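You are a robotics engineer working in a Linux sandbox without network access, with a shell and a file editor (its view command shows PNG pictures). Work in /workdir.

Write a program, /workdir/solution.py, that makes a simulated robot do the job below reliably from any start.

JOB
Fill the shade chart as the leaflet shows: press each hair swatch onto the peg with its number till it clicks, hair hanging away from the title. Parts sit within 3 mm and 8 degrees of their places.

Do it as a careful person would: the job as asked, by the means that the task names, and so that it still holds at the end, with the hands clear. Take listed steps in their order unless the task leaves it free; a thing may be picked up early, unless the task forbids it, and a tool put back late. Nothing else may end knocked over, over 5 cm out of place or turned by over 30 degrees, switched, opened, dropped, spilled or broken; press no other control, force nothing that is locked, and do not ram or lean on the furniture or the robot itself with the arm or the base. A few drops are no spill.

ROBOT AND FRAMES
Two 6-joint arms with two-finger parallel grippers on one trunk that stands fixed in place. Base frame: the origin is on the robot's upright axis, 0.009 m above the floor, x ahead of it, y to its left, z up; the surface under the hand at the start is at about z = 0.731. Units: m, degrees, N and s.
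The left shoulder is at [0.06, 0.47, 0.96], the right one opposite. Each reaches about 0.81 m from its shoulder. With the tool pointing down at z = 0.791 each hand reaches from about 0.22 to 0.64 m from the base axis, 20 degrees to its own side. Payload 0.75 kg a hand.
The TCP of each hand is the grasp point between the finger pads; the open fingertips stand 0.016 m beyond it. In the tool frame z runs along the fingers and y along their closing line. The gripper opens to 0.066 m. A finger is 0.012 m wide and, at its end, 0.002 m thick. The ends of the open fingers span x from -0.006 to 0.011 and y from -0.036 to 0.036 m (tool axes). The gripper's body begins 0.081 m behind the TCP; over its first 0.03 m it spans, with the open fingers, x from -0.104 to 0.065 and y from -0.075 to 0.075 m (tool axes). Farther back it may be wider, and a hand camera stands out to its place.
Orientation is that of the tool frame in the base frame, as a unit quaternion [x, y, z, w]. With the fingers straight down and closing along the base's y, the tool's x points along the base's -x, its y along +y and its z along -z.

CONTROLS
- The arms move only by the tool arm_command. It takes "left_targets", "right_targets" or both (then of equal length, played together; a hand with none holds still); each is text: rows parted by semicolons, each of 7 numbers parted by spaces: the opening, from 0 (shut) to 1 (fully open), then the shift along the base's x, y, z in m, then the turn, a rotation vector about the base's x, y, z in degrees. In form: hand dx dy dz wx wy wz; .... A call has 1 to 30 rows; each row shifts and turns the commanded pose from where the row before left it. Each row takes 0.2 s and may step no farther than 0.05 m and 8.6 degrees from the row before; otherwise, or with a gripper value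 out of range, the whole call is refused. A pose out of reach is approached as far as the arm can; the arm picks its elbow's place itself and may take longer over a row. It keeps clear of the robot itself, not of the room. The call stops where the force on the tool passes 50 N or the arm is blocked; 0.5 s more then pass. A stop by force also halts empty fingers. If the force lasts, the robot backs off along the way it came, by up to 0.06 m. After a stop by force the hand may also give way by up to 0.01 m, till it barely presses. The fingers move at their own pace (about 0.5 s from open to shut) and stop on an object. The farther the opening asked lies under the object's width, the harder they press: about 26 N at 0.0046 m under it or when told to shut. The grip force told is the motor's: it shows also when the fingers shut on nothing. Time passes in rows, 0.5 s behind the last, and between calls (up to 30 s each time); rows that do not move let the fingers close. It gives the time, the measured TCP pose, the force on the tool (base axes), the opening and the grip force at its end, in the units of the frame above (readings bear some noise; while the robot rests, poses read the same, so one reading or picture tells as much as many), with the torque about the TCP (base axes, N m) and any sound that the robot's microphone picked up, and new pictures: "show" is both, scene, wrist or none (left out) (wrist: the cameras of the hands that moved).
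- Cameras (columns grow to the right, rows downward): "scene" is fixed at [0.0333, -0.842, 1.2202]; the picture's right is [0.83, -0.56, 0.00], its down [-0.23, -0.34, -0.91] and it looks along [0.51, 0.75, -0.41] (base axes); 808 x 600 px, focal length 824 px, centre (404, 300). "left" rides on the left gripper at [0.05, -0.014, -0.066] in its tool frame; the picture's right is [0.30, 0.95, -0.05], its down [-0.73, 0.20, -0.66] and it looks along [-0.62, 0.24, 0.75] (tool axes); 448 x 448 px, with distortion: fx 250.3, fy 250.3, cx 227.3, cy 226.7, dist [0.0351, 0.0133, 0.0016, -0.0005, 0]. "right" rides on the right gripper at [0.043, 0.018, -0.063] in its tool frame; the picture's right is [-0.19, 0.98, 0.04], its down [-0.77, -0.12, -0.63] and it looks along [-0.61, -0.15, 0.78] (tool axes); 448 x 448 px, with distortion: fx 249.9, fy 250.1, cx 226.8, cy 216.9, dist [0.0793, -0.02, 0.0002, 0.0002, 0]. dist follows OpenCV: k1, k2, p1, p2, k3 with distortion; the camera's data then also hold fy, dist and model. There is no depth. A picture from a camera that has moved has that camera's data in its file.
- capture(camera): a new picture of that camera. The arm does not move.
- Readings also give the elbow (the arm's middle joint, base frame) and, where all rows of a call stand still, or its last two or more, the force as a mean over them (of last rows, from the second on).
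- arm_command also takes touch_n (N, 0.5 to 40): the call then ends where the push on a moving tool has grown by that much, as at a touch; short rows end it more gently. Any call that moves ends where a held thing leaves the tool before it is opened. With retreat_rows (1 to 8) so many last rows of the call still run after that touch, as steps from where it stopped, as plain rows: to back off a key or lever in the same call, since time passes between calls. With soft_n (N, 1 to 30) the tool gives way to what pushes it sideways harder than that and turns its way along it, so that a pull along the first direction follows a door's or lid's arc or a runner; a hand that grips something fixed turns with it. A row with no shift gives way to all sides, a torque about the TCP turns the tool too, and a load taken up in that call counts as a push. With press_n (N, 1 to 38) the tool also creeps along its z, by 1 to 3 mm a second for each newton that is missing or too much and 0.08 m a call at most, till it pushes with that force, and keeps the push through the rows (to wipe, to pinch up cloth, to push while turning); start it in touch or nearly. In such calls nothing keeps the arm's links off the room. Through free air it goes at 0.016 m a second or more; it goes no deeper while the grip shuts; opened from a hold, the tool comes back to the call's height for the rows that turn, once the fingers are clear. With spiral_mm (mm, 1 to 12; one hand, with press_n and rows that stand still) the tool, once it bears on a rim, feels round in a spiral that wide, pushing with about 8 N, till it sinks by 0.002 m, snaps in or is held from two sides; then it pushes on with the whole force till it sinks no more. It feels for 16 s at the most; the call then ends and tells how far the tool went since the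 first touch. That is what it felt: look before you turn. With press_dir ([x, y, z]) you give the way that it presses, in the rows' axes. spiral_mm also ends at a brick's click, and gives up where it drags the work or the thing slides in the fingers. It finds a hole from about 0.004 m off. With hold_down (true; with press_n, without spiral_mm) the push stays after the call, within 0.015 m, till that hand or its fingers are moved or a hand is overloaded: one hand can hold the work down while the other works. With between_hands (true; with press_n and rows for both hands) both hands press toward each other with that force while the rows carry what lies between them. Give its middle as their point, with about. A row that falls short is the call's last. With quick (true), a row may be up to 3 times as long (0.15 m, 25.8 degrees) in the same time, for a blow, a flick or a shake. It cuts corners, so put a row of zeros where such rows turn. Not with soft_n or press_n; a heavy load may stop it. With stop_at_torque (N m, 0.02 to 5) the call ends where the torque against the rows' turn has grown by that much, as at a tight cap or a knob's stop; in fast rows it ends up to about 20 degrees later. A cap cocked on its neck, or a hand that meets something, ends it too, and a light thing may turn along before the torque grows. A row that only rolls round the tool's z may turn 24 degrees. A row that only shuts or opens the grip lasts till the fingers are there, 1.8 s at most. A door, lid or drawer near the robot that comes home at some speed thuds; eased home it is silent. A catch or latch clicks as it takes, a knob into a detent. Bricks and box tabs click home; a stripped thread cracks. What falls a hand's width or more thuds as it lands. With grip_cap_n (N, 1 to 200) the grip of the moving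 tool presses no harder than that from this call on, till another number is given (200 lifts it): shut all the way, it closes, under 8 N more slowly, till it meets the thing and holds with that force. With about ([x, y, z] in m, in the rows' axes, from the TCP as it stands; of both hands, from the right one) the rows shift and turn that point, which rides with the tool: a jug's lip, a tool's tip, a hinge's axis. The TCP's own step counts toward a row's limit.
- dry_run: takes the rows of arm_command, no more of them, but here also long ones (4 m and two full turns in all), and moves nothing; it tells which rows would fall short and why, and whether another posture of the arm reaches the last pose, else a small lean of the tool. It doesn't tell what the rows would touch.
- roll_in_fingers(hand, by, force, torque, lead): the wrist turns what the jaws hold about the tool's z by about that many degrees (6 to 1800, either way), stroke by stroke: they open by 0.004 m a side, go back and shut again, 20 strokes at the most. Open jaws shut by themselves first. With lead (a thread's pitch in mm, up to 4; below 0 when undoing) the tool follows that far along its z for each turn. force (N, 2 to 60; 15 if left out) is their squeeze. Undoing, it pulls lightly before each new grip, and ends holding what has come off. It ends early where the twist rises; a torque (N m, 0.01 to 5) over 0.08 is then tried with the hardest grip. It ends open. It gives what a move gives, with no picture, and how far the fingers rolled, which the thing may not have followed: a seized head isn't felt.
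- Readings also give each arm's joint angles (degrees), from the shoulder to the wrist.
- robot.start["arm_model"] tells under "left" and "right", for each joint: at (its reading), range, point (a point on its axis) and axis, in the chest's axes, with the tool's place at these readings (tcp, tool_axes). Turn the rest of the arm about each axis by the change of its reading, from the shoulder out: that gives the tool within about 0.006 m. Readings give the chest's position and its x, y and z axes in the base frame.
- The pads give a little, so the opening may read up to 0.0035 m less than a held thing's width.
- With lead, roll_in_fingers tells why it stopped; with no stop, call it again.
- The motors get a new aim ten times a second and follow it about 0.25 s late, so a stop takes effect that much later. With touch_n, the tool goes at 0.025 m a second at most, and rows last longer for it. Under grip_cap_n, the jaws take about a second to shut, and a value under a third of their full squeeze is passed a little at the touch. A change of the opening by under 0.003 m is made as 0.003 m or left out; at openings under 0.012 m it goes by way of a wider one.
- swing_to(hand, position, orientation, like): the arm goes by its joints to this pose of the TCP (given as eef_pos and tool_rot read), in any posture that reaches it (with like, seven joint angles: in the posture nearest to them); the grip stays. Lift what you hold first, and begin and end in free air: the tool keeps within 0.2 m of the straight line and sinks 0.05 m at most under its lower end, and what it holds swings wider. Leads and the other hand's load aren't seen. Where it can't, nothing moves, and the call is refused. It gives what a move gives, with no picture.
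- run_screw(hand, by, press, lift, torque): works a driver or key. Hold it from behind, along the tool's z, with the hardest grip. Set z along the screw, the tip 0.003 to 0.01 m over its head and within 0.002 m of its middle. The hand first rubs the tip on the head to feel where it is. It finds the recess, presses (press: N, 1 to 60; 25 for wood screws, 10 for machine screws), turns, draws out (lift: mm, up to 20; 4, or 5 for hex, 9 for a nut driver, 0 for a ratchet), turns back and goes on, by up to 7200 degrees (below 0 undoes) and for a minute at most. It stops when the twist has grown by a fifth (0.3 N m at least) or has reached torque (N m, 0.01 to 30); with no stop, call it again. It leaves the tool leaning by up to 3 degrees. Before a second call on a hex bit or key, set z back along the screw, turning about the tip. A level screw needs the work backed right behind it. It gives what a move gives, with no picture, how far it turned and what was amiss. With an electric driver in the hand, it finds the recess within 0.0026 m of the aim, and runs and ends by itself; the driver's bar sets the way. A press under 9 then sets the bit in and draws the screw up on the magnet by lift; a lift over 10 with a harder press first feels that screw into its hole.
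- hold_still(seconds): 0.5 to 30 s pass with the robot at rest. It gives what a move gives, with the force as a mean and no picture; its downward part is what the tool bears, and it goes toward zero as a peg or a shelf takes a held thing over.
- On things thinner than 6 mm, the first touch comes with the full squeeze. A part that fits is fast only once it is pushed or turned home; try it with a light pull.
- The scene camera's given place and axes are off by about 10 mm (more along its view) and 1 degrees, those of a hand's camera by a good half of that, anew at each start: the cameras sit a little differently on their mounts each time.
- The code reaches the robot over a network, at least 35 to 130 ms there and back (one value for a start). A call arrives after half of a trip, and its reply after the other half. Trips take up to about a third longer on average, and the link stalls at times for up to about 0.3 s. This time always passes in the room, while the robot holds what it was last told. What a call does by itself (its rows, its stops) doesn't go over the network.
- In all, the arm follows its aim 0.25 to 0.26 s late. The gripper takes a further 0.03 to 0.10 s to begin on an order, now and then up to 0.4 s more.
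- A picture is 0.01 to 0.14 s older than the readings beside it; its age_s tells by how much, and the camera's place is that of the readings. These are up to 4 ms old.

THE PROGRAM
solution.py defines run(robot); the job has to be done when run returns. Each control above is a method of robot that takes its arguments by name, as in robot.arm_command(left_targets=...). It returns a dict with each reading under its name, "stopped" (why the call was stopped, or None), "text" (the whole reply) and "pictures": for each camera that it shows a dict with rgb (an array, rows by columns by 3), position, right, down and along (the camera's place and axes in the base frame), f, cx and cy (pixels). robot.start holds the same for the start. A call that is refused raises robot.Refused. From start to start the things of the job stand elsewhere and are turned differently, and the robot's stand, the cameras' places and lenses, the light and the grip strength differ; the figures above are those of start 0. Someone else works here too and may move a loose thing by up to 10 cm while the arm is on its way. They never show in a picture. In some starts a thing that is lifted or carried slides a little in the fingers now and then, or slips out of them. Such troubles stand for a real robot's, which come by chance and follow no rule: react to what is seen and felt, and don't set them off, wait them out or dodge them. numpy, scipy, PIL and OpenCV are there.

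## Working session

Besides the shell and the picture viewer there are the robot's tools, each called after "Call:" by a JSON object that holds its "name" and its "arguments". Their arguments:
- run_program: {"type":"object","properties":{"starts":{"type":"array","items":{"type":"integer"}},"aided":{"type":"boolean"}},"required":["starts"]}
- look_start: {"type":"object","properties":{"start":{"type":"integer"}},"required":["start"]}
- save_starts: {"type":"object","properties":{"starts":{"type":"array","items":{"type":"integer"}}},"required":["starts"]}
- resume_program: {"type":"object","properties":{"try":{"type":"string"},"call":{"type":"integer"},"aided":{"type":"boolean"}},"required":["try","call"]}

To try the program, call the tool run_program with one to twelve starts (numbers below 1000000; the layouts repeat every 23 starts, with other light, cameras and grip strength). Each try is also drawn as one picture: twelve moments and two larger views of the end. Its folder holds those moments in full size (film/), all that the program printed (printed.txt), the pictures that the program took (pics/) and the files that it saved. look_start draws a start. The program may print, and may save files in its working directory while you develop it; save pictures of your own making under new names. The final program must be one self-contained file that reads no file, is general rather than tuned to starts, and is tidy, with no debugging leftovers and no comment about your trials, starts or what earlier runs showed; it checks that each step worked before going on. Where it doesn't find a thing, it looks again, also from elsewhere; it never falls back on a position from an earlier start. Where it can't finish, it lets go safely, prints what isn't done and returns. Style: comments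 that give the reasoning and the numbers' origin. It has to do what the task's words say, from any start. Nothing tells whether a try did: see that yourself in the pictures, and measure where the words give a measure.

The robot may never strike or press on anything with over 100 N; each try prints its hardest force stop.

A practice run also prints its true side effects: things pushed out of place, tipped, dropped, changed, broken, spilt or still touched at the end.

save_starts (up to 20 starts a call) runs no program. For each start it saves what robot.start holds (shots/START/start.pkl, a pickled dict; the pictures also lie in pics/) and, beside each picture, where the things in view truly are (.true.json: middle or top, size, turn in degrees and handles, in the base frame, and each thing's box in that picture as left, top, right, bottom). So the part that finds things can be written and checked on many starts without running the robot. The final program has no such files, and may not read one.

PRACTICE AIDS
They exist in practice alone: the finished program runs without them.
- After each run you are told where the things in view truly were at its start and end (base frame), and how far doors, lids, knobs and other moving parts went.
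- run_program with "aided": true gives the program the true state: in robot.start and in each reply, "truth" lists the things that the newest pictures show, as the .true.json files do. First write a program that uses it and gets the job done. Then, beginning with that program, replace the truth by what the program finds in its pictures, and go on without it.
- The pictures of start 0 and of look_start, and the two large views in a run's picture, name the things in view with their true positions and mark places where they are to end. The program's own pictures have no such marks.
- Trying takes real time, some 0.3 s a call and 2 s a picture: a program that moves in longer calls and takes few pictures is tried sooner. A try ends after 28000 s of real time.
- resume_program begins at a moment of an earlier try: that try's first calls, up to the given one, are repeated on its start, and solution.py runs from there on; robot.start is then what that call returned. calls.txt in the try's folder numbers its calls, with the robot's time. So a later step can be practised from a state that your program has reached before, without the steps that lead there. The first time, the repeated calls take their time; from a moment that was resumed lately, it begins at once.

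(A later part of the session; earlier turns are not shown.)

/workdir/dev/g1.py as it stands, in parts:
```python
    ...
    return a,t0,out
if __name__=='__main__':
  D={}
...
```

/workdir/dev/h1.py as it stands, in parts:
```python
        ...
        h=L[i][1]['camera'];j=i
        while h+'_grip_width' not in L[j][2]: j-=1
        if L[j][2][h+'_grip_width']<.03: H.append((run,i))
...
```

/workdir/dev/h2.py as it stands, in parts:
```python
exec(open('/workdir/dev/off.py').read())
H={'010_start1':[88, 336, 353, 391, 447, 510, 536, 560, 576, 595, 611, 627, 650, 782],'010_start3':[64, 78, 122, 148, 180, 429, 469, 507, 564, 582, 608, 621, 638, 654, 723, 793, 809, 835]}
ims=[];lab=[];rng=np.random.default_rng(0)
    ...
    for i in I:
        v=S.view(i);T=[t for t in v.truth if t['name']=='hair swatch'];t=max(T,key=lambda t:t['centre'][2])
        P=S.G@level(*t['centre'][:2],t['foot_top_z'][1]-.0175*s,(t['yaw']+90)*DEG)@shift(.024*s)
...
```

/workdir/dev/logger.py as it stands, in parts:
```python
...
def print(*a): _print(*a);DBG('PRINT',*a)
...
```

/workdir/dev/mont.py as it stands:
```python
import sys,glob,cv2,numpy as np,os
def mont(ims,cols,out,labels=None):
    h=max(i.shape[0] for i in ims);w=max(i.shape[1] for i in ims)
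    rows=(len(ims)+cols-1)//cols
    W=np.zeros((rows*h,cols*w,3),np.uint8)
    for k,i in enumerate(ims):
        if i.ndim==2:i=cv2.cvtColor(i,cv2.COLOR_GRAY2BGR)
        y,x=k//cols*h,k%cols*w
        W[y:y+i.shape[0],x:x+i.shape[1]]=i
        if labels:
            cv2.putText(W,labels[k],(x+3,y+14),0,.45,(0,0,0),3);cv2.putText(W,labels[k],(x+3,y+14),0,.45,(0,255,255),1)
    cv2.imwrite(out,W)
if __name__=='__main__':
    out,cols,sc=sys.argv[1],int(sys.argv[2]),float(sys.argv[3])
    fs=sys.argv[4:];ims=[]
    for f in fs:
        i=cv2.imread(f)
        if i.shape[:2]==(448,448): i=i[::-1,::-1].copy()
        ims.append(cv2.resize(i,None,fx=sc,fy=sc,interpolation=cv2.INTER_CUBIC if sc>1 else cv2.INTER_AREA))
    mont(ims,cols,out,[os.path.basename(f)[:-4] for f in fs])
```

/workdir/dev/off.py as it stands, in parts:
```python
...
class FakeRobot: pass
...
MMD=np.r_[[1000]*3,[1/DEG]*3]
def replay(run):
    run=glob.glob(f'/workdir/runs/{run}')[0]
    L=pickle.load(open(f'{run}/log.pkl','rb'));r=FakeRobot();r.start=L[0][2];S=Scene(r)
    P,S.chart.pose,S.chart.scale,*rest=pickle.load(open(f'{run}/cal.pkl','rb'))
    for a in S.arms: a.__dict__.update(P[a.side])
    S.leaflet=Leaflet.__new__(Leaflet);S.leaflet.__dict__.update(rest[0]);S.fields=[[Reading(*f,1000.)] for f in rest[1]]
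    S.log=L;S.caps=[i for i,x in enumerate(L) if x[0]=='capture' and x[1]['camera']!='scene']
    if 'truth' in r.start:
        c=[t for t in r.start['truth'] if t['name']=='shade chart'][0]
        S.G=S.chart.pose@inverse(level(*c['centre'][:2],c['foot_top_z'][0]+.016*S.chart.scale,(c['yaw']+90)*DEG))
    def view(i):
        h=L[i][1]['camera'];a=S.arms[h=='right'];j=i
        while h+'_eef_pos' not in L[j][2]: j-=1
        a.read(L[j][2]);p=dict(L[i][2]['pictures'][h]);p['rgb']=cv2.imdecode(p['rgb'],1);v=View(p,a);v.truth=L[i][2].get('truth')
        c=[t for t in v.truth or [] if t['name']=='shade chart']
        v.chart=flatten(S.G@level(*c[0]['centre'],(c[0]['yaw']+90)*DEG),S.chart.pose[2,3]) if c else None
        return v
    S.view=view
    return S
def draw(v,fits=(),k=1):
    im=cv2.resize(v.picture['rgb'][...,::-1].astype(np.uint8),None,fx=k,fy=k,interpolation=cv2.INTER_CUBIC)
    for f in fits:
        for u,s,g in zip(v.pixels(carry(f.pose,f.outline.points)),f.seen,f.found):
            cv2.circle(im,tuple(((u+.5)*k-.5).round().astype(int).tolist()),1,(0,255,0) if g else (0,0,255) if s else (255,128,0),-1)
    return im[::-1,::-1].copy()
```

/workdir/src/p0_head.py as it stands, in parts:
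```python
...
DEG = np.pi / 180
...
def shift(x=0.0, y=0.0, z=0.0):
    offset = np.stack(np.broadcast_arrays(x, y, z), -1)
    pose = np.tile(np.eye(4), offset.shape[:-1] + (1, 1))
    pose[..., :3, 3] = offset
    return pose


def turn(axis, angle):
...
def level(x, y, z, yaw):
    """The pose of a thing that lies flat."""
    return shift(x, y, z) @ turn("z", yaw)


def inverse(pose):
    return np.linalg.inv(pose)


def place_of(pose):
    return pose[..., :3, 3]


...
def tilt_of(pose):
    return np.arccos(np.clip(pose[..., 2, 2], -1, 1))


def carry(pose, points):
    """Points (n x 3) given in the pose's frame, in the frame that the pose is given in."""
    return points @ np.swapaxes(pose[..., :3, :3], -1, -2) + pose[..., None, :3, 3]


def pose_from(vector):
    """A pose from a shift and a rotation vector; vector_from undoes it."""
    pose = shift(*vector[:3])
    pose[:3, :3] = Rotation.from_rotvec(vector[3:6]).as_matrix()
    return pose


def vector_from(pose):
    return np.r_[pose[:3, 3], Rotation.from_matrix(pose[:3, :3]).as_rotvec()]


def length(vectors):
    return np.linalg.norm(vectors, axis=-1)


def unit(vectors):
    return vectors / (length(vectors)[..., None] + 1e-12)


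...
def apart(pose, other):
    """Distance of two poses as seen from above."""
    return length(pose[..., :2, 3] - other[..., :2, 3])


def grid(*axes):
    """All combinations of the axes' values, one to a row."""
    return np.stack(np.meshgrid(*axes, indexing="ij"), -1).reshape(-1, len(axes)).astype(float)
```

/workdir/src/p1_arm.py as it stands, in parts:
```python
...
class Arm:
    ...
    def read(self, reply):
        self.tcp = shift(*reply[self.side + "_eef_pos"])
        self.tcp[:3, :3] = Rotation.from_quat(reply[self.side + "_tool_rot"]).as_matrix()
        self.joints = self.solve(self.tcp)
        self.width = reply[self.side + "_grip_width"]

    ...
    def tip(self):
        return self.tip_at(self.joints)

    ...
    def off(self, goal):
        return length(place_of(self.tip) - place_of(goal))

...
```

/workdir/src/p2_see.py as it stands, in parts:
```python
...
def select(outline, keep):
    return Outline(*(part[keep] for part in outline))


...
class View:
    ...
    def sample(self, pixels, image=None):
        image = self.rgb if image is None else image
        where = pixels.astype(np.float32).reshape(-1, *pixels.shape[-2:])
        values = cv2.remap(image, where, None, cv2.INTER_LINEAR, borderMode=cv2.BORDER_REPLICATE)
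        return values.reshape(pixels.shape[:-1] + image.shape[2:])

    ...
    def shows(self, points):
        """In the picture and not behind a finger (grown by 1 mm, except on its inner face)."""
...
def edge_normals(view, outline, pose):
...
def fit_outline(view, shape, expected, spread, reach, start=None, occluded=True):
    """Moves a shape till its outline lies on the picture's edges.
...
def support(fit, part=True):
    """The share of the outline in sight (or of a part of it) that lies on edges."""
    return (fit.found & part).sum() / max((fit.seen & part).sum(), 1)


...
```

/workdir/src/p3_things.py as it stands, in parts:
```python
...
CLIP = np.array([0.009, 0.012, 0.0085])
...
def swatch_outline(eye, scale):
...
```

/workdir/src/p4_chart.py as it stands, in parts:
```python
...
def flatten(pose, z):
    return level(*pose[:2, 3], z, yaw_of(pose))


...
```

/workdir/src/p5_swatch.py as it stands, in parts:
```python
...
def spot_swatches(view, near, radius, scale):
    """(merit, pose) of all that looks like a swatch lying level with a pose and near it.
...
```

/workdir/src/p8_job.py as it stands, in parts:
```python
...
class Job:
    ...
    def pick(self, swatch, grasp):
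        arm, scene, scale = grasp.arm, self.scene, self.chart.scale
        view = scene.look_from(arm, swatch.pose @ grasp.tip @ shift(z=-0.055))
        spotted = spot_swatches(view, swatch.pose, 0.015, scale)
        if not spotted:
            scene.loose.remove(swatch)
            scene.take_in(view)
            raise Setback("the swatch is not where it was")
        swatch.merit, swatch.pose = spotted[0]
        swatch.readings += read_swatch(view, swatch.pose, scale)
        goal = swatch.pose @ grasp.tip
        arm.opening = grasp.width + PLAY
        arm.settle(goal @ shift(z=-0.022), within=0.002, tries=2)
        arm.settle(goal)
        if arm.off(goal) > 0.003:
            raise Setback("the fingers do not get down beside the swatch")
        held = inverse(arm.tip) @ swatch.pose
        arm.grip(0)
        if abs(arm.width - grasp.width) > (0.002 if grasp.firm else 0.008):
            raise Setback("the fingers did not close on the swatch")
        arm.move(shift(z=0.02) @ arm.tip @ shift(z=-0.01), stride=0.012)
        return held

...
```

View /workdir/v/m.png

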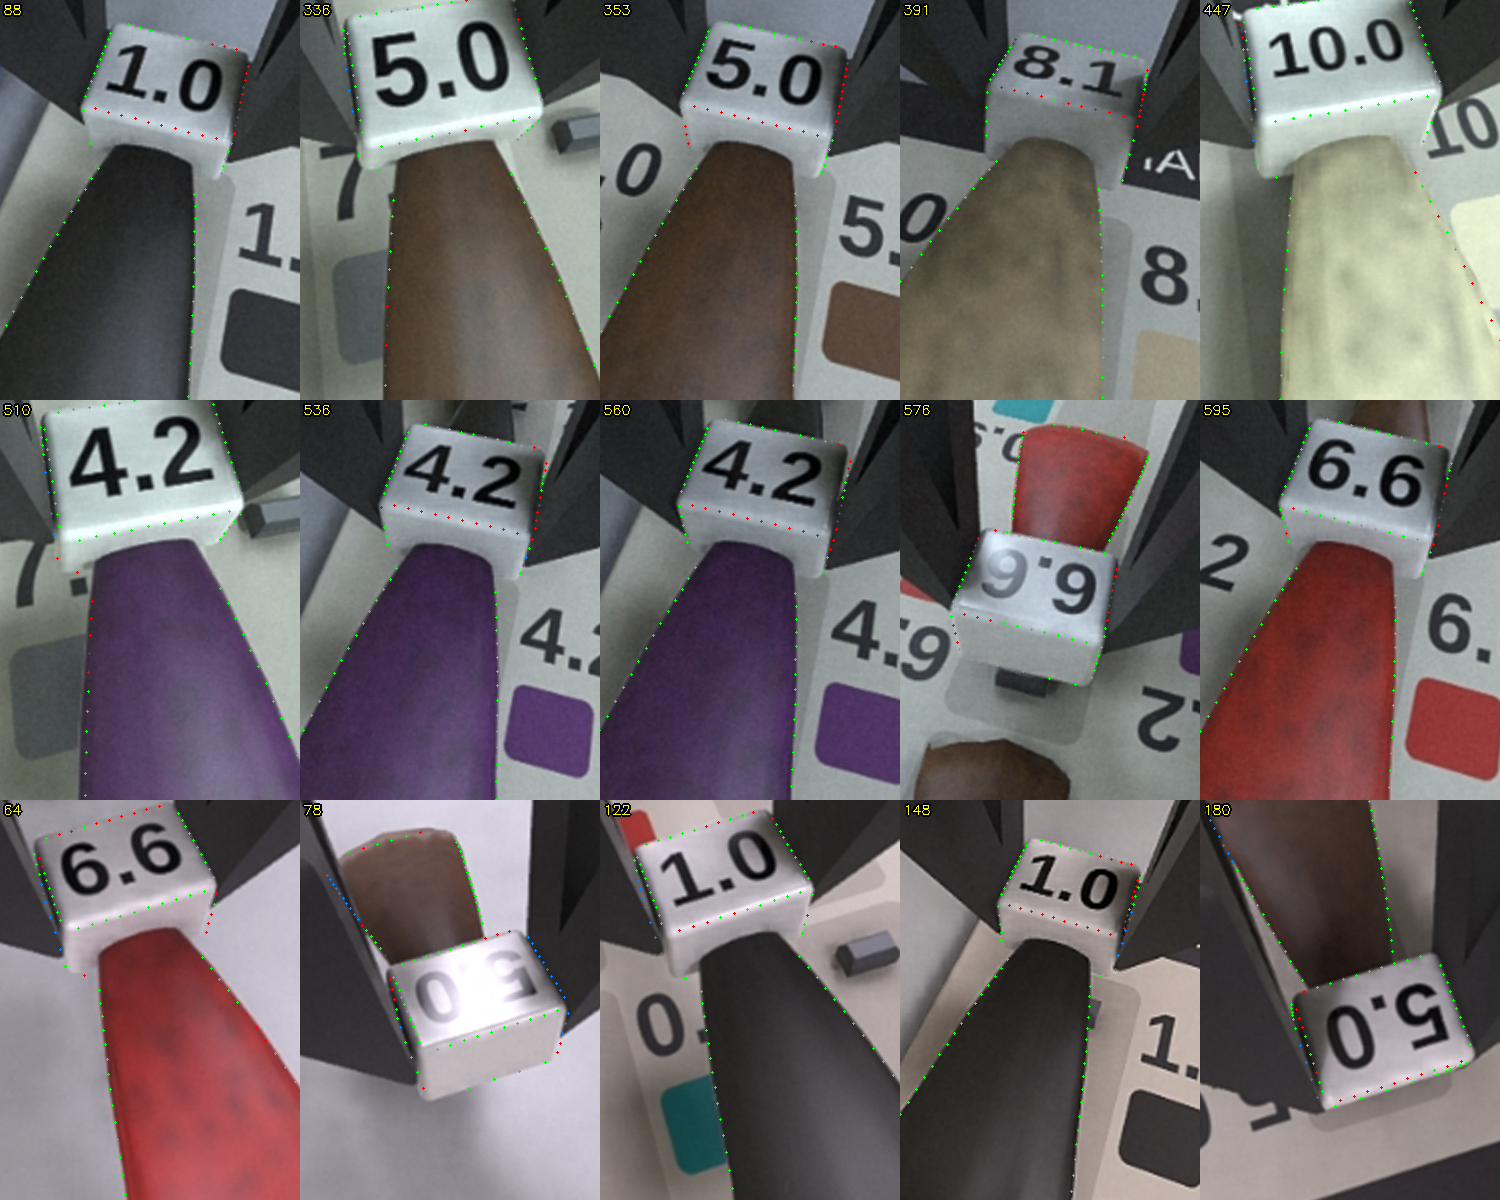

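```bash
cd /workdir && cat > dev/h3.py <<'E'
exec(open('/workdir/dev/off.py').read())
H={'010_start1':[88, 336, 353, 391, 447, 510, 536, 560, 576, 595, 611, 627, 650, 782],'010_start3':[64, 78, 122, 148, 180, 429, 469, 507, 564, 582, 608, 621, 638, 654, 723, 793, 809, 835]}
TOP = grid(np.linspace(-0.8, 0.8, 13), np.linspace(-0.85, 0.85, 19), [2]) * CLIP
def top_print(view, poses, scale):
    pixel = view.picture["f"] / length(place_of(poses).reshape(-1, 3)[0] - place_of(view.pose))
    grey = np.log(view.rgb.mean(-1) + 20)
    detail = (cv2.GaussianBlur(grey, (0, 0), 0.0005 * pixel) - cv2.GaussianBlur(grey, (0, 0), 0.0016 * pixel))
    values = view.sample(view.pixels(carry(poses, TOP * scale)), detail)
    return unit(values - values.mean(-1, keepdims=True))
def edge_score(view, outline, pose, tries):
    normals = edge_normals(view, outline, pose)[2]
    pixels = view.pixels(carry(tries, outline.points))
    smooth = cv2.GaussianBlur(np.log(view.rgb + 20), (0, 0), 1.2)
    step = length(view.sample(pixels + 1.5 * normals, smooth) - view.sample(pixels - 1.5 * normals, smooth))
    return (step / (step + 0.15))[:, view.shows(carry(pose, outline.points))].mean(1)
def find_held(view, held, scale, known):
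    steps = grid(np.arange(-8, 9) * 0.001, np.arange(-8, 9) * 0.001, np.arange(-24, 25, 4) * DEG)
    pivot = view.tip @ shift(z=-0.005)
    tries = pivot @ shift(steps[:, 0], 0, steps[:, 1]) @ turn("y", steps[:, 2]) @ inverse(pivot) @ view.tip @ held
    pose = view.tip @ held
    outline = swatch_outline(place_of(inverse(pose) @ view.pose), scale)
    like = top_print(view, tries, scale) @ known
    score = like + edge_score(view, outline, pose, tries) - 0.1 * length(steps / steps[-1])
    k = score.argmax()
    f = fit_outline(view, lambda e: swatch_outline(e, scale), tries[k], [0.0007, 0.0007, 0.0007, 1 * DEG, 2 * DEG, 1 * DEG], 4)
    return f, top_print(view, f.pose, scale) @ known, like[k]
if __name__=='__main__':
  ims=[];lab=[];rng=np.random.default_rng(0)
  for run,I in H.items():
    S=replay(run);s=S.chart.scale
    for i in I:
        v=S.view(i);T=[t for t in v.truth if t['name']=='hair swatch'];t=max(T,key=lambda t:t['centre'][2])
        tp=lambda t:S.G@level(*t['centre'][:2],t['foot_top_z'][1]-.0175*s,(t['yaw']+90)*DEG)@shift(.024*s)
        P=tp(t)
        u=S.view(S.caps[S.caps.index(i)-1]);Q=min((tp(t) for t in u.truth if t['name']=='hair swatch'),key=lambda Q:apart(Q,u.tip@shift(z=.05)))
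        Q=flatten(Q,S.chart.table if Q[2,3]<S.chart.table+.008 else S.chart.pose[2,3]);Q=spot_swatches(u,Q,.015,s)[0][1]
        known=top_print(u,Q,s)
        P=fit_outline(v,lambda e:swatch_outline(e,s),P,[0.003, 0.0005, 0.003, 1 * DEG, 5 * DEG, 1 * DEG],10).pose
        t0=time.time();f,m,m0=find_held(v,inverse(v.tip)@P,s,known);t0=time.time()-t0
        G=[];M=[]
        for k in range(6):
            e=rng.uniform(-1,1,6)*[.005,.0005,.005,DEG,15*DEG,DEG]
            g,mm,_=find_held(v,pose_from(e)@inverse(v.tip)@P,s,known);G.append(vector_from(inverse(f.pose)@g.pose)*MMD);M.append(mm)
        print(i,t['tilt'],'%.1f'%(tilt_of(f.pose)/DEG),'sup %.2f ncc %.2f %.2f %.2f'%(support(f),m,m0,min(M)),(vector_from(inverse(P)@f.pose)*MMD).round(1),np.abs(G).max(0).round(1),'%.1fs'%t0)
E
python3 dev/h3.py
```

```text
88 4 3.1 sup 0.71 ncc 0.74 0.96 0.41 [ 0.7  0.2 -0.5  0.3 -0.8  0.1] [2.8 0.5 3.3 1.9 1.2 0.4] 0.2s
336 4 4.1 sup 0.86 ncc 0.97 0.97 0.95 [ 0.1 -0.1 -0.  -0.3 -0.2 -0. ] [1.9 0.3 0.8 0.8 5.4 1. ] 0.2s
353 1 1.1 sup 0.73 ncc 0.74 0.94 0.44 [ 0.4  0.1 -0.5 -0.1  0.6  0.1] [1.2 0.2 1.5 1.  3.7 1.1] 0.2s
391 2 2.1 sup 0.78 ncc 0.92 0.94 0.90 [-0.6 -0.   0.4  0.6 -0.2  0. ] [0.6 0.2 0.4 0.4 0.2 0.2] 0.2s
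447 1 2.0 sup 0.80 ncc 0.87 0.97 0.81 [-0.6  0.1  0.2  0.3  2.1  0.2] [1.9 0.3 1.5 1.5 3.6 0.4] 0.2s
510 3 3.3 sup 0.87 ncc 0.86 0.95 0.85 [ 0.3 -0.2 -0.1 -0.7 -0.9 -0. ] [0.6 0.2 0.2 0.6 1.6 0.1] 0.2s
536 2 1.1 sup 0.76 ncc 0.64 0.96 0.01 [-0.5 -0.1  0.6  0.1 -0.3 -0.1] [2.5 0.4 3.  1.9 5.  1.6] 0.1s
560 3 1.5 sup 0.77 ncc 0.67 0.93 0.48 [ 0.1  0.  -0.2 -0.2  0.4  0. ] [1.2 0.2 1.4 1.3 3.5 1. ] 0.2s
576 1 3.3 sup 0.94 ncc 0.77 0.83 0.71 [-0.   0.2 -0.1  1.3  0.2  0.1] [0.6 0.1 0.8 0.6 0.3 0. ] 0.2s
595 2 3.7 sup 0.82 ncc 0.84 0.86 0.78 [-0.   0.   0.1  0.2 -0.1  0. ] [0.6 0.1 0.9 0.5 0.8 0.1] 0.2s
611 1 0.3 sup 0.78 ncc 0.98 0.98 0.93 [ 0.   0.  -0.   0.1 -0.1  0. ] [0.5 0.2 0.9 0.8 2.3 0.1] 0.2s
627 2 1.9 sup 0.82 ncc 0.65 0.96 0.56 [-0.4  0.4 -0.4  0.7  0.1  0.3] [1.7 0.6 1.  0.8 1.1 0.5] 0.1s
650 4 3.7 sup 0.87 ncc 0.87 0.94 0.86 [ 0.2 -0.2 -0.2 -0.8 -0.3 -0.2] [0.2 0.1 0.2 0.4 0.4 0.1] 0.1s
782 3 2.2 sup 0.90 ncc 0.92 0.81 0.77 [-0.2 -0.  -0.4 -1.   0.  -0. ] [0.6 0.4 1.1 1.2 1.3 0.4] 0.2s
64 1 1.2 sup 0.79 ncc 0.91 0.92 0.91 [ 0.1 -0.2 -0.2 -0.7 -0.1 -0.2] [0.8 0.2 0.2 0.6 1.4 0.2] 0.2s
78 0 1.5 sup 0.87 ncc 0.44 0.58 0.37 [-0.4 -0.1 -0.6 -0.6  0.2 -0.4] [2.1 0.4 2.3 1.3 2.4 0.7] 0.2s
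122 1 0.9 sup 0.85 ncc 0.92 0.92 0.90 [ 0.1 -0.1 -0.1 -0.3 -0.  -0.1] [1.7 0.2 0.3 0.5 6.9 0.3] 0.1s
148 1 2.0 sup 0.75 ncc 0.86 0.96 0.70 [-0.1  0.   0.3  1.1 -1.2 -0. ] [1.1 0.4 1.4 1.7 1.7 0.4] 0.1s
180 2 1.2 sup 0.81 ncc 0.94 0.93 0.88 [-0.  -0.1  0.  -0.3 -0.  -0.1] [0.4 0.2 0.3 0.7 2.4 0.6] 0.1s
429 2 1.4 sup 0.79 ncc 0.68 0.80 0.65 [ 1.1  0.  -0.1 -0.3 -0.4 -0.2] [2.7 0.2 1.4 0.3 0.5 0.3] 0.2s
469 1 0.8 sup 0.87 ncc 0.93 0.93 0.87 [ 0.  -0.1 -0.  -0.3 -0.1 -0.1] [0.6 0.2 0.6 0.4 1.3 0.6] 0.2s
507 2 2.7 sup 0.85 ncc 0.96 0.96 0.91 [ 0.1 -0.2 -0.1 -0.5 -0.3 -0.1] [1.7 0.4 1.4 0.8 4.2 0.2] 0.1s
564 1 4.8 sup 0.85 ncc 0.96 0.97 0.89 [ 1.  -0.1 -0.6 -0.2 -2.9  0. ] [1.7 0.3 1.5 0.2 4.3 0.2] 0.2s
582 1 1.0 sup 0.74 ncc 0.55 0.92 0.39 [-0.8 -0.1  0.4  0.4 -0.2 -0.1] [1.7 0.2 1.  1.1 0.5 0.1] 0.1s
608 1 1.5 sup 0.76 ncc 0.88 0.94 0.85 [-0.   0.1  0.3 -0.5 -0.5  0.2] [0.6 1.5 2.1 1.3 1.5 0.9] 0.2s
621 0 3.0 sup 0.76 ncc 0.37 0.91 0.24 [-0.7 -0.3  0.8 -0.5  0.  -0.2] [0.8 0.2 1.  2.5 2.  0.2] 0.1s
638 1 1.9 sup 0.78 ncc 0.93 0.90 0.84 [ 0.1 -0.3 -0.3 -0.6 -0.  -0.1] [0.1 0.7 0.9 0.9 1.2 0.7] 0.2s
654 2 2.9 sup 0.95 ncc 0.79 0.92 0.78 [ 0.3 -0.3 -0.2 -0.9 -0.2 -0.3] [0.4 0.2 0.4 0.7 0.3 0.2] 0.2s
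723 1 1.2 sup 0.77 ncc 0.60 0.94 0.48 [ 0.  0. -0.  0.  0.  0.] [0.8 0.3 0.7 0.7 0.5 0.2] 0.1s
793 4 5.3 sup 0.79 ncc 0.66 0.95 0.53 [ 0.4  0.2 -0.5  0.2  0.2  0.1] [0.5 0.2 0.6 0.8 0.4 0.2] 0.1s
809 1 0.8 sup 0.92 ncc 0.92 0.92 0.91 [ 0.1 -0.1 -0.1 -0.2 -0.1 -0.1] [0.6 0.3 0.3 1.  1.5 0.1] 0.1s
835 1 1.2 sup 0.92 ncc 0.91 0.91 0.91 [ 0.1 -0.  -0.   0.  -0.3  0.1] [0.4 0.1 0.3 0.3 0.6 0.3] 0.2s
```

```bash
cd /workdir && python3 - <<'E'
import re
p='src/p0_head.py';t=open(p).read()
t=t.replace('''    pose = shift(*vector[:3])
    pose[:3, :3] = Rotation.from_rotvec(vector[3:6]).as_matrix()
''','''    pose = shift(*vector.T[:3])
    pose[..., :3, :3] = Rotation.from_rotvec(vector[..., 3:]).as_matrix()
''');open(p,'w').write(t)
E
cat > dev/trk.py <<'E'
FACE = grid(np.linspace(-0.8, 0.8, 11), np.linspace(-0.85, 0.85, 17), [2]) * CLIP
def face_reader(view, near, scale):
    """A function that gives the print on the clip's top, for poses near the given one."""
    pixel = view.picture["f"] / length(place_of(near) - place_of(view.pose))
    grey = np.log(view.rgb.mean(-1) + 20)
    fine, broad = (cv2.GaussianBlur(grey, (0, 0), size * pixel) for size in (0.0006, 0.002))
    def read(poses):
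        values = view.sample(view.pixels(carry(poses, FACE * scale)), fine - broad)
        return unit(values - values.mean(-1, keepdims=True))
    return read
def track_swatch(view, expected, spread, scale, face,first=2000,rounds=10):
    read = face_reader(view, expected, scale)
    smooth = cv2.GaussianBlur(np.log(view.rgb + 20), (0, 0), 1.2)
    top = shift(z=2 * CLIP[2] * scale)
    random = np.random.default_rng(0)
    steps, pose = random.normal(size=(first, 6)), expected
    for noise in np.geomspace(0.3, 0.03, rounds):
        tries = expected @ top @ pose_from(steps * spread) @ inverse(top)
        outline = swatch_outline(place_of(inverse(pose) @ view.pose), scale)
        outline = select(outline, view.shows(carry(pose, outline.points)))
        across = 1.5 * edge_normals(view, outline, pose)[2]
        pixels = view.pixels(carry(tries, outline.points))
        edges = length(view.sample(pixels + across, smooth) - view.sample(pixels - across, smooth))
        likeness = read(tries) @ face
        merit = likeness + EW*(edges / (edges + 0.15)).mean(1) - 0.004 * length(steps) ** 2
        order = np.argsort(-merit)
        pose, best = tries[order[0]], steps[order[:30]]
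        first, second, third = best[random.integers(30, size=(3, 500))]
        steps = np.vstack([best, first + 0.5 * (second - third) + random.normal(0, noise, (500, 6))])
    return pose, likeness[order[0]]
EW=2
E
cat > dev/h4.py <<'E'
exec(open('/workdir/dev/off.py').read());exec(open('/workdir/dev/trk.py').read())
H={'010_start1':[88, 336, 353, 391, 447, 510, 536, 560, 576, 595, 611, 627, 650, 782],'010_start3':[64, 78, 122, 148, 180, 429, 469, 507, 564, 582, 608, 621, 638, 654, 723, 793, 809, 835]}
ims=[];lab=[];rng=np.random.default_rng(0);SP=np.array([.004,.0005,.004,DEG,10*DEG,DEG])
for run,I in H.items():
    S=replay(run);s=S.chart.scale
    for i in I:
        v=S.view(i);T=[t for t in v.truth if t['name']=='hair swatch'];t=max(T,key=lambda t:t['centre'][2])
        tp=lambda t:S.G@level(*t['centre'][:2],t['foot_top_z'][1]-.0175*s,(t['yaw']+90)*DEG)@shift(.024*s)
        P=tp(t)
        iu=S.caps[S.caps.index(i)-1];u=S.view(iu);Q=min((tp(t) for t in u.truth if t['name']=='hair swatch'),key=lambda Q:apart(Q,u.tip@shift(z=.05)))
        Q=flatten(Q,S.chart.table if Q[2,3]<S.chart.table+.008 else S.chart.pose[2,3]);Q=spot_swatches(u,Q,.015,s)[0][1]
        known=face_reader(u,Q,s)(Q)
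        j=iu+1
        while S.log[j][2][v.arm.side+'_grip_width']>.0275: j+=1
        v.arm.read(S.log[j][2]);pred=v.tip@inverse(v.arm.tip)@Q
        P=fit_outline(v,lambda e:swatch_outline(e,s),P,[0.003, 0.0005, 0.003, 1 * DEG, 5 * DEG, 1 * DEG],10).pose
        t0=time.time();f,m=track_swatch(v,P,SP,s,known);t0=time.time()-t0
        G=[];M=[]
        for k in range(6):
            e=rng.uniform(-1,1,6)*[.005,.0005,.005,DEG,15*DEG,DEG]
            g,mm=track_swatch(v,P@pose_from(e),SP,s,known);G.append(vector_from(inverse(f)@g)*MMD);M.append(mm)
        print(i,t['tilt'],'%.1f'%(tilt_of(f)/DEG),'ncc %.2f %.2f'%(m,min(M)),(vector_from(inverse(P)@f)*MMD).round(1),np.abs(G).max(0).round(1),'%.1fs'%t0,'vs pred',(vector_from(inverse(pred)@f)*MMD).round(1))
E
python3 dev/h4.py
```

```text
88 4 5.0 ncc 0.98 0.97 [ 0.1 -0.1  0.3 -0.5 -2.7 -0.2] [0.  0.2 0.2 0.6 0.5 0.3] 0.2s vs pred [ 1.3 -0.1 -0.  -0.2 -4.8 -0. ]
336 4 3.5 ncc 0.99 0.98 [ 0.1 -0.  -0.3 -0.1  0.4 -0.2] [0.3 0.1 0.3 0.5 0.5 0.2] 0.2s vs pred [ 0.8  0.5 -0.4 -0.1 -5.  -0.4]
353 1 0.7 ncc 0.98 0.98 [-0.1 -0.1 -0.3 -0.9 -0.8 -0.2] [0.1 0.2 0.1 0.8 0.1 0.3] 0.2s vs pred [-0.2 -0.6  1.3 -0.5 -0.4  0.4]
391 2 1.4 ncc 0.96 0.95 [-0.6 -0.2  0.2 -0.4 -0.2 -0.1] [0.5 0.2 0.4 0.4 0.4 0.2] 0.2s vs pred [-1.  -0.4  0.7 -0.6 -0.5 -0.5]
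447 1 2.1 ncc 0.96 0.96 [ 0.  -0.8 -0.8 -1.9  0.4 -0.3] [0.6 0.8 0.8 2.3 2.  1.1] 0.2s vs pred [ 1.  -0.6 -0.5 -1.9 -0.7 -1.2]
510 3 3.6 ncc 0.96 0.96 [-0.2  0.1  0.2  0.1  1.4 -0.6] [0.4 0.2 0.4 0.6 1.1 0.3] 0.2s vs pred [-0.4 -0.3  0.5 -0.2  0.  -0.1]
536 2 0.2 ncc 0.97 0.96 [-0.1  0.2 -0.7  0.1 -1.3  0.2] [0.1 0.2 0.2 0.6 0.4 0.2] 0.2s vs pred [-0.   1.5  1.8  1.2  0.2  1.6]
560 3 1.9 ncc 0.96 0.95 [ 0.2  0.  -1.2 -0.6  0.1  0. ] [0.2 0.3 0.4 1.  0.9 0.3] 0.2s vs pred [-0.  -0.   2.  -0.5 -1.4 -0.3]
576 1 2.3 ncc 0.85 0.84 [-0.7  0.1 -1.1  0.2  0.1  0.4] [0.2 0.1 0.3 0.5 0.3 0.2] 0.2s vs pred [-0.9  1.3 -0.8  0.6  0.2  1.2]
595 2 2.1 ncc 0.98 0.97 [ 0.3  0.1 -1.3 -1.3  1.5  0.1] [0.1 0.2 0.3 0.6 0.4 0.3] 0.2s vs pred [ 0.2  0.3  1.9 -0.1 -1.7  0.2]
611 1 0.5 ncc 0.98 0.98 [ 0.  -0.1  0.1 -0.4 -0.3  0. ] [0.1 0.2 0.3 0.6 0.2 0.2] 0.2s vs pred [ 0.4 -1.8  0.7  0.1 -0.1 -2. ]
627 2 2.6 ncc 0.94 0.93 [-1.4  0.8 -1.5  0.9  0.8  0.1] [1.  0.3 0.7 0.3 0.3 0.6] 0.2s vs pred [-1.4  1.4 -0.6  0.2  0.2  0.5]
650 4 2.9 ncc 0.96 0.95 [-0.  -0.  -0.  -0.2 -1.2  0.3] [0.1 0.1 0.2 0.4 0.3 0.3] 0.2s vs pred [-0.1  1.3  0.9  0.5 -0.9  1.3]
782 3 2.5 ncc 0.97 0.97 [-0.4  0.3 -1.  -1.4  0.1  0.1] [0.1 0.1 0.3 0.3 0.2 0.2] 0.2s vs pred [-0.   0.  -0.6 -0.  -3.   0.2]
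64 1 1.3 ncc 0.97 0.97 [ 1.1 -0.2 -0.5  0.5 -2.   0.2] [0.2 0.1 0.2 0.7 0.2 0.2] 0.3s vs pred [-0.  -1.2  0.6 -0.1 -1.8 -1. ]
78 0 1.0 ncc 0.69 0.69 [-0.4 -0.4 -0.8  0.2  1.1 -0.9] [0.2 0.1 0.3 0.5 0.5 0.1] 0.2s vs pred [-1.   0.4 -0.6 -0.3  0.2 -0.2]
122 1 1.0 ncc 0.97 0.97 [ 0.4 -0.1 -0.3 -0.3 -2.   0.3] [0.4 0.2 0.3 0.5 0.9 0.3] 0.2s vs pred [ 0.5  0.3  0.6 -0.1 -0.3  0.7]
148 1 2.7 ncc 0.98 0.97 [ 1.1  0.2 -0.8 -0.1 -3.1 -0.1] [0.6 0.2 0.6 0.7 1.6 0.1] 0.2s vs pred [ 0.6  1.2 -0.   1.1 -2.3  0.7]
180 2 1.7 ncc 0.96 0.96 [-0.   0.1 -0.5 -0.8  0.2  0.2] [0.2 0.2 0.8 0.2 0.5 0.3] 0.2s vs pred [-0.6  0.5  0.1  0.6 -0.4  0.4]
429 2 0.4 ncc 0.92 0.91 [ 1.4  0.1 -0.6  1.5 -0.3 -0.1] [0.1 0.2 0.1 0.5 0.5 0.2] 0.2s vs pred [ 1.  -0.   0.1 -1.   0.5  0.1]
469 1 0.4 ncc 0.98 0.98 [-0.2 -0.  -0.3 -0.1  0.3 -0.2] [1.1 0.2 0.9 0.4 1.5 0.6] 0.2s vs pred [-0.4  0.5  1.   0.4 -0.3  0.2]
507 2 3.9 ncc 0.96 0.96 [ 0.8 -0.2 -0.6 -0.2 -1.8  0.3] [0.2 0.1 0.1 0.4 0.3 0.2] 0.2s vs pred [ 0.7  2.1  0.4  0.5 -2.1  2.6]
564 1 1.9 ncc 0.97 0.97 [ 0.  -0.1 -0.5 -0.1  0.1  0.4] [0.4 0.3 0.5 1.3 0.8 0.6] 0.2s vs pred [-0.2 -1.6  0.6  0.6 -1.1 -2. ]
582 1 0.4 ncc 0.91 0.91 [-0.6  0.1 -0.4 -0.8  0.3  0.1] [0.2 0.1 0.3 1.1 1.5 0.3] 0.2s vs pred [ 0.3  0.8  0.1 -0.1  0.4  1.2]
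608 1 2.0 ncc 0.95 0.95 [ 0.7 -0.6 -1.1 -0.5 -1.5  0.8] [0.5 0.4 0.5 0.6 1.7 0.9] 0.2s vs pred [-0.  -2.9  0.3 -1.  -1.3  0.6]
621 0 0.3 ncc 0.97 0.96 [-1.  -0.2  0.9  0.9 -2.9 -0.3] [0.1 0.2 0.1 0.7 0.5 0.4] 0.2s vs pred [-0.1  0.2  1.1  0.2 -0.5  0.2]
638 1 1.4 ncc 0.95 0.94 [ 0.2 -0.5 -1.  -0.1 -0.   0.3] [0.1 0.3 0.5 0.9 0.5 0.5] 0.2s vs pred [ 2.3 -1.5  0.9 -0.7 -0.8  1. ]
654 2 2.2 ncc 0.95 0.94 [-0.2 -0.2 -0.5 -0.4  0.3 -0.2] [0.4 0.1 0.4 0.6 0.6 0.3] 0.2s vs pred [ 0.4 -0.2  0.3  0.1 -0.5  0.3]
723 1 0.3 ncc 0.95 0.93 [-0.3 -0.1 -0.2  0.  -1.2 -0.3] [0.8 0.4 0.7 0.4 0.3 0.3] 0.2s vs pred [ 0.5 -0.6  0.2 -0.1 -0.2 -0.6]
793 4 2.6 ncc 0.96 0.96 [-0.   0.1  0.4  1.2 -3.1 -0.2] [0.2 0.1 0.3 0.4 0.4 0.1] 0.2s vs pred [ 0.3 -1.1  0.7 -0.4 -1.6 -1.2]
809 1 1.9 ncc 0.97 0.97 [ 0.4 -0.1 -0.6  0.2 -1.2  0.2] [0.1 0.1 0.2 0.4 0.4 0.2] 0.2s vs pred [ 0.5  0.   0.3  0.  -1.9  0.7]
835 1 1.1 ncc 0.95 0.95 [ 0.2 -0.1 -0.6 -0.1 -0.3  0.2] [0.6 0.3 0.4 0.9 1.5 0.3] 0.2s vs pred [ 0.6 -0.7  0.3 -0.3 -0.6 -0.6]
```

```bash
cd /workdir && cat > dev/h5.py <<'E'
exec(open('/workdir/dev/off.py').read());exec(open('/workdir/dev/trk.py').read())
ims=[];lab=[]
for run in ('010_start1','010_start3'):
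    S=replay(run);s=S.chart.scale;seen=[]
    I=[int(l.split()[0]) for l in open(f'/workdir/runs/{run}/dbg.txt') if 'swatch is not where' in l]
    for i in I:
        v=S.view(i);T=[t for t in v.truth if t['name']=='hair swatch']
        tp=lambda t:S.G@level(*t['centre'][:2],t['foot_top_z'][0],(t['yaw']+90)*DEG)@shift(.024*s)
        t=min(T,key=lambda t:apart(tp(t),v.tip@shift(z=.05)))
        if t['centre'] in seen: continue
        seen.append(t['centre']);print(run,i,t['tilt'],t['size'],'%.0f'%(1000*apart(tp(t),v.tip@shift(z=.05))))
        ims.append(draw(v));lab.append(f'{i} {t["tilt"]}')
mont([cv2.resize(i,None,fx=.75,fy=.75,interpolation=cv2.INTER_AREA) for i in ims],5,'/workdir/v/m.png',lab)
E
python3 dev/h5.py
```

```text
010_start1 92 0 [0.033, 0.071, 0.018] 125
010_start1 357 7 [0.033, 0.071, 0.018] 205
010_start1 395 0 [0.033, 0.071, 0.018] 112
010_start1 417 20 [0.033, 0.071, 0.018] 3
010_start1 451 0 [0.033, 0.071, 0.018] 77
010_start1 479 7 [0.033, 0.071, 0.018] 6
010_start1 540 7 [0.033, 0.071, 0.018] 168
010_start1 564 22 [0.033, 0.071, 0.018] 12
010_start1 599 0 [0.033, 0.071, 0.018] 24
010_start1 615 20 [0.033, 0.071, 0.018] 40
010_start1 654 0 [0.033, 0.071, 0.018] 106
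010_start1 787 7 [0.033, 0.071, 0.018] 183
010_start3 152 7 [0.029, 0.061, 0.016] 174
010_start3 185 0 [0.029, 0.061, 0.016] 60
010_start3 433 0 [0.029, 0.061, 0.016] 139
010_start3 473 22 [0.029, 0.061, 0.016] 34
010_start3 484 7 [0.029, 0.061, 0.016] 20
010_start3 511 0 [0.029, 0.061, 0.016] 114
010_start3 568 22 [0.029, 0.061, 0.016] 35
010_start3 586 0 [0.029, 0.061, 0.016] 157
010_start3 625 0 [0.029, 0.061, 0.016] 92
010_start3 658 0 [0.029, 0.061, 0.016] 100
010_start3 698 8 [0.029, 0.061, 0.016] 3
010_start3 752 7 [0.029, 0.061, 0.016] 14
010_start3 813 0 [0.029, 0.061, 0.016] 73
```

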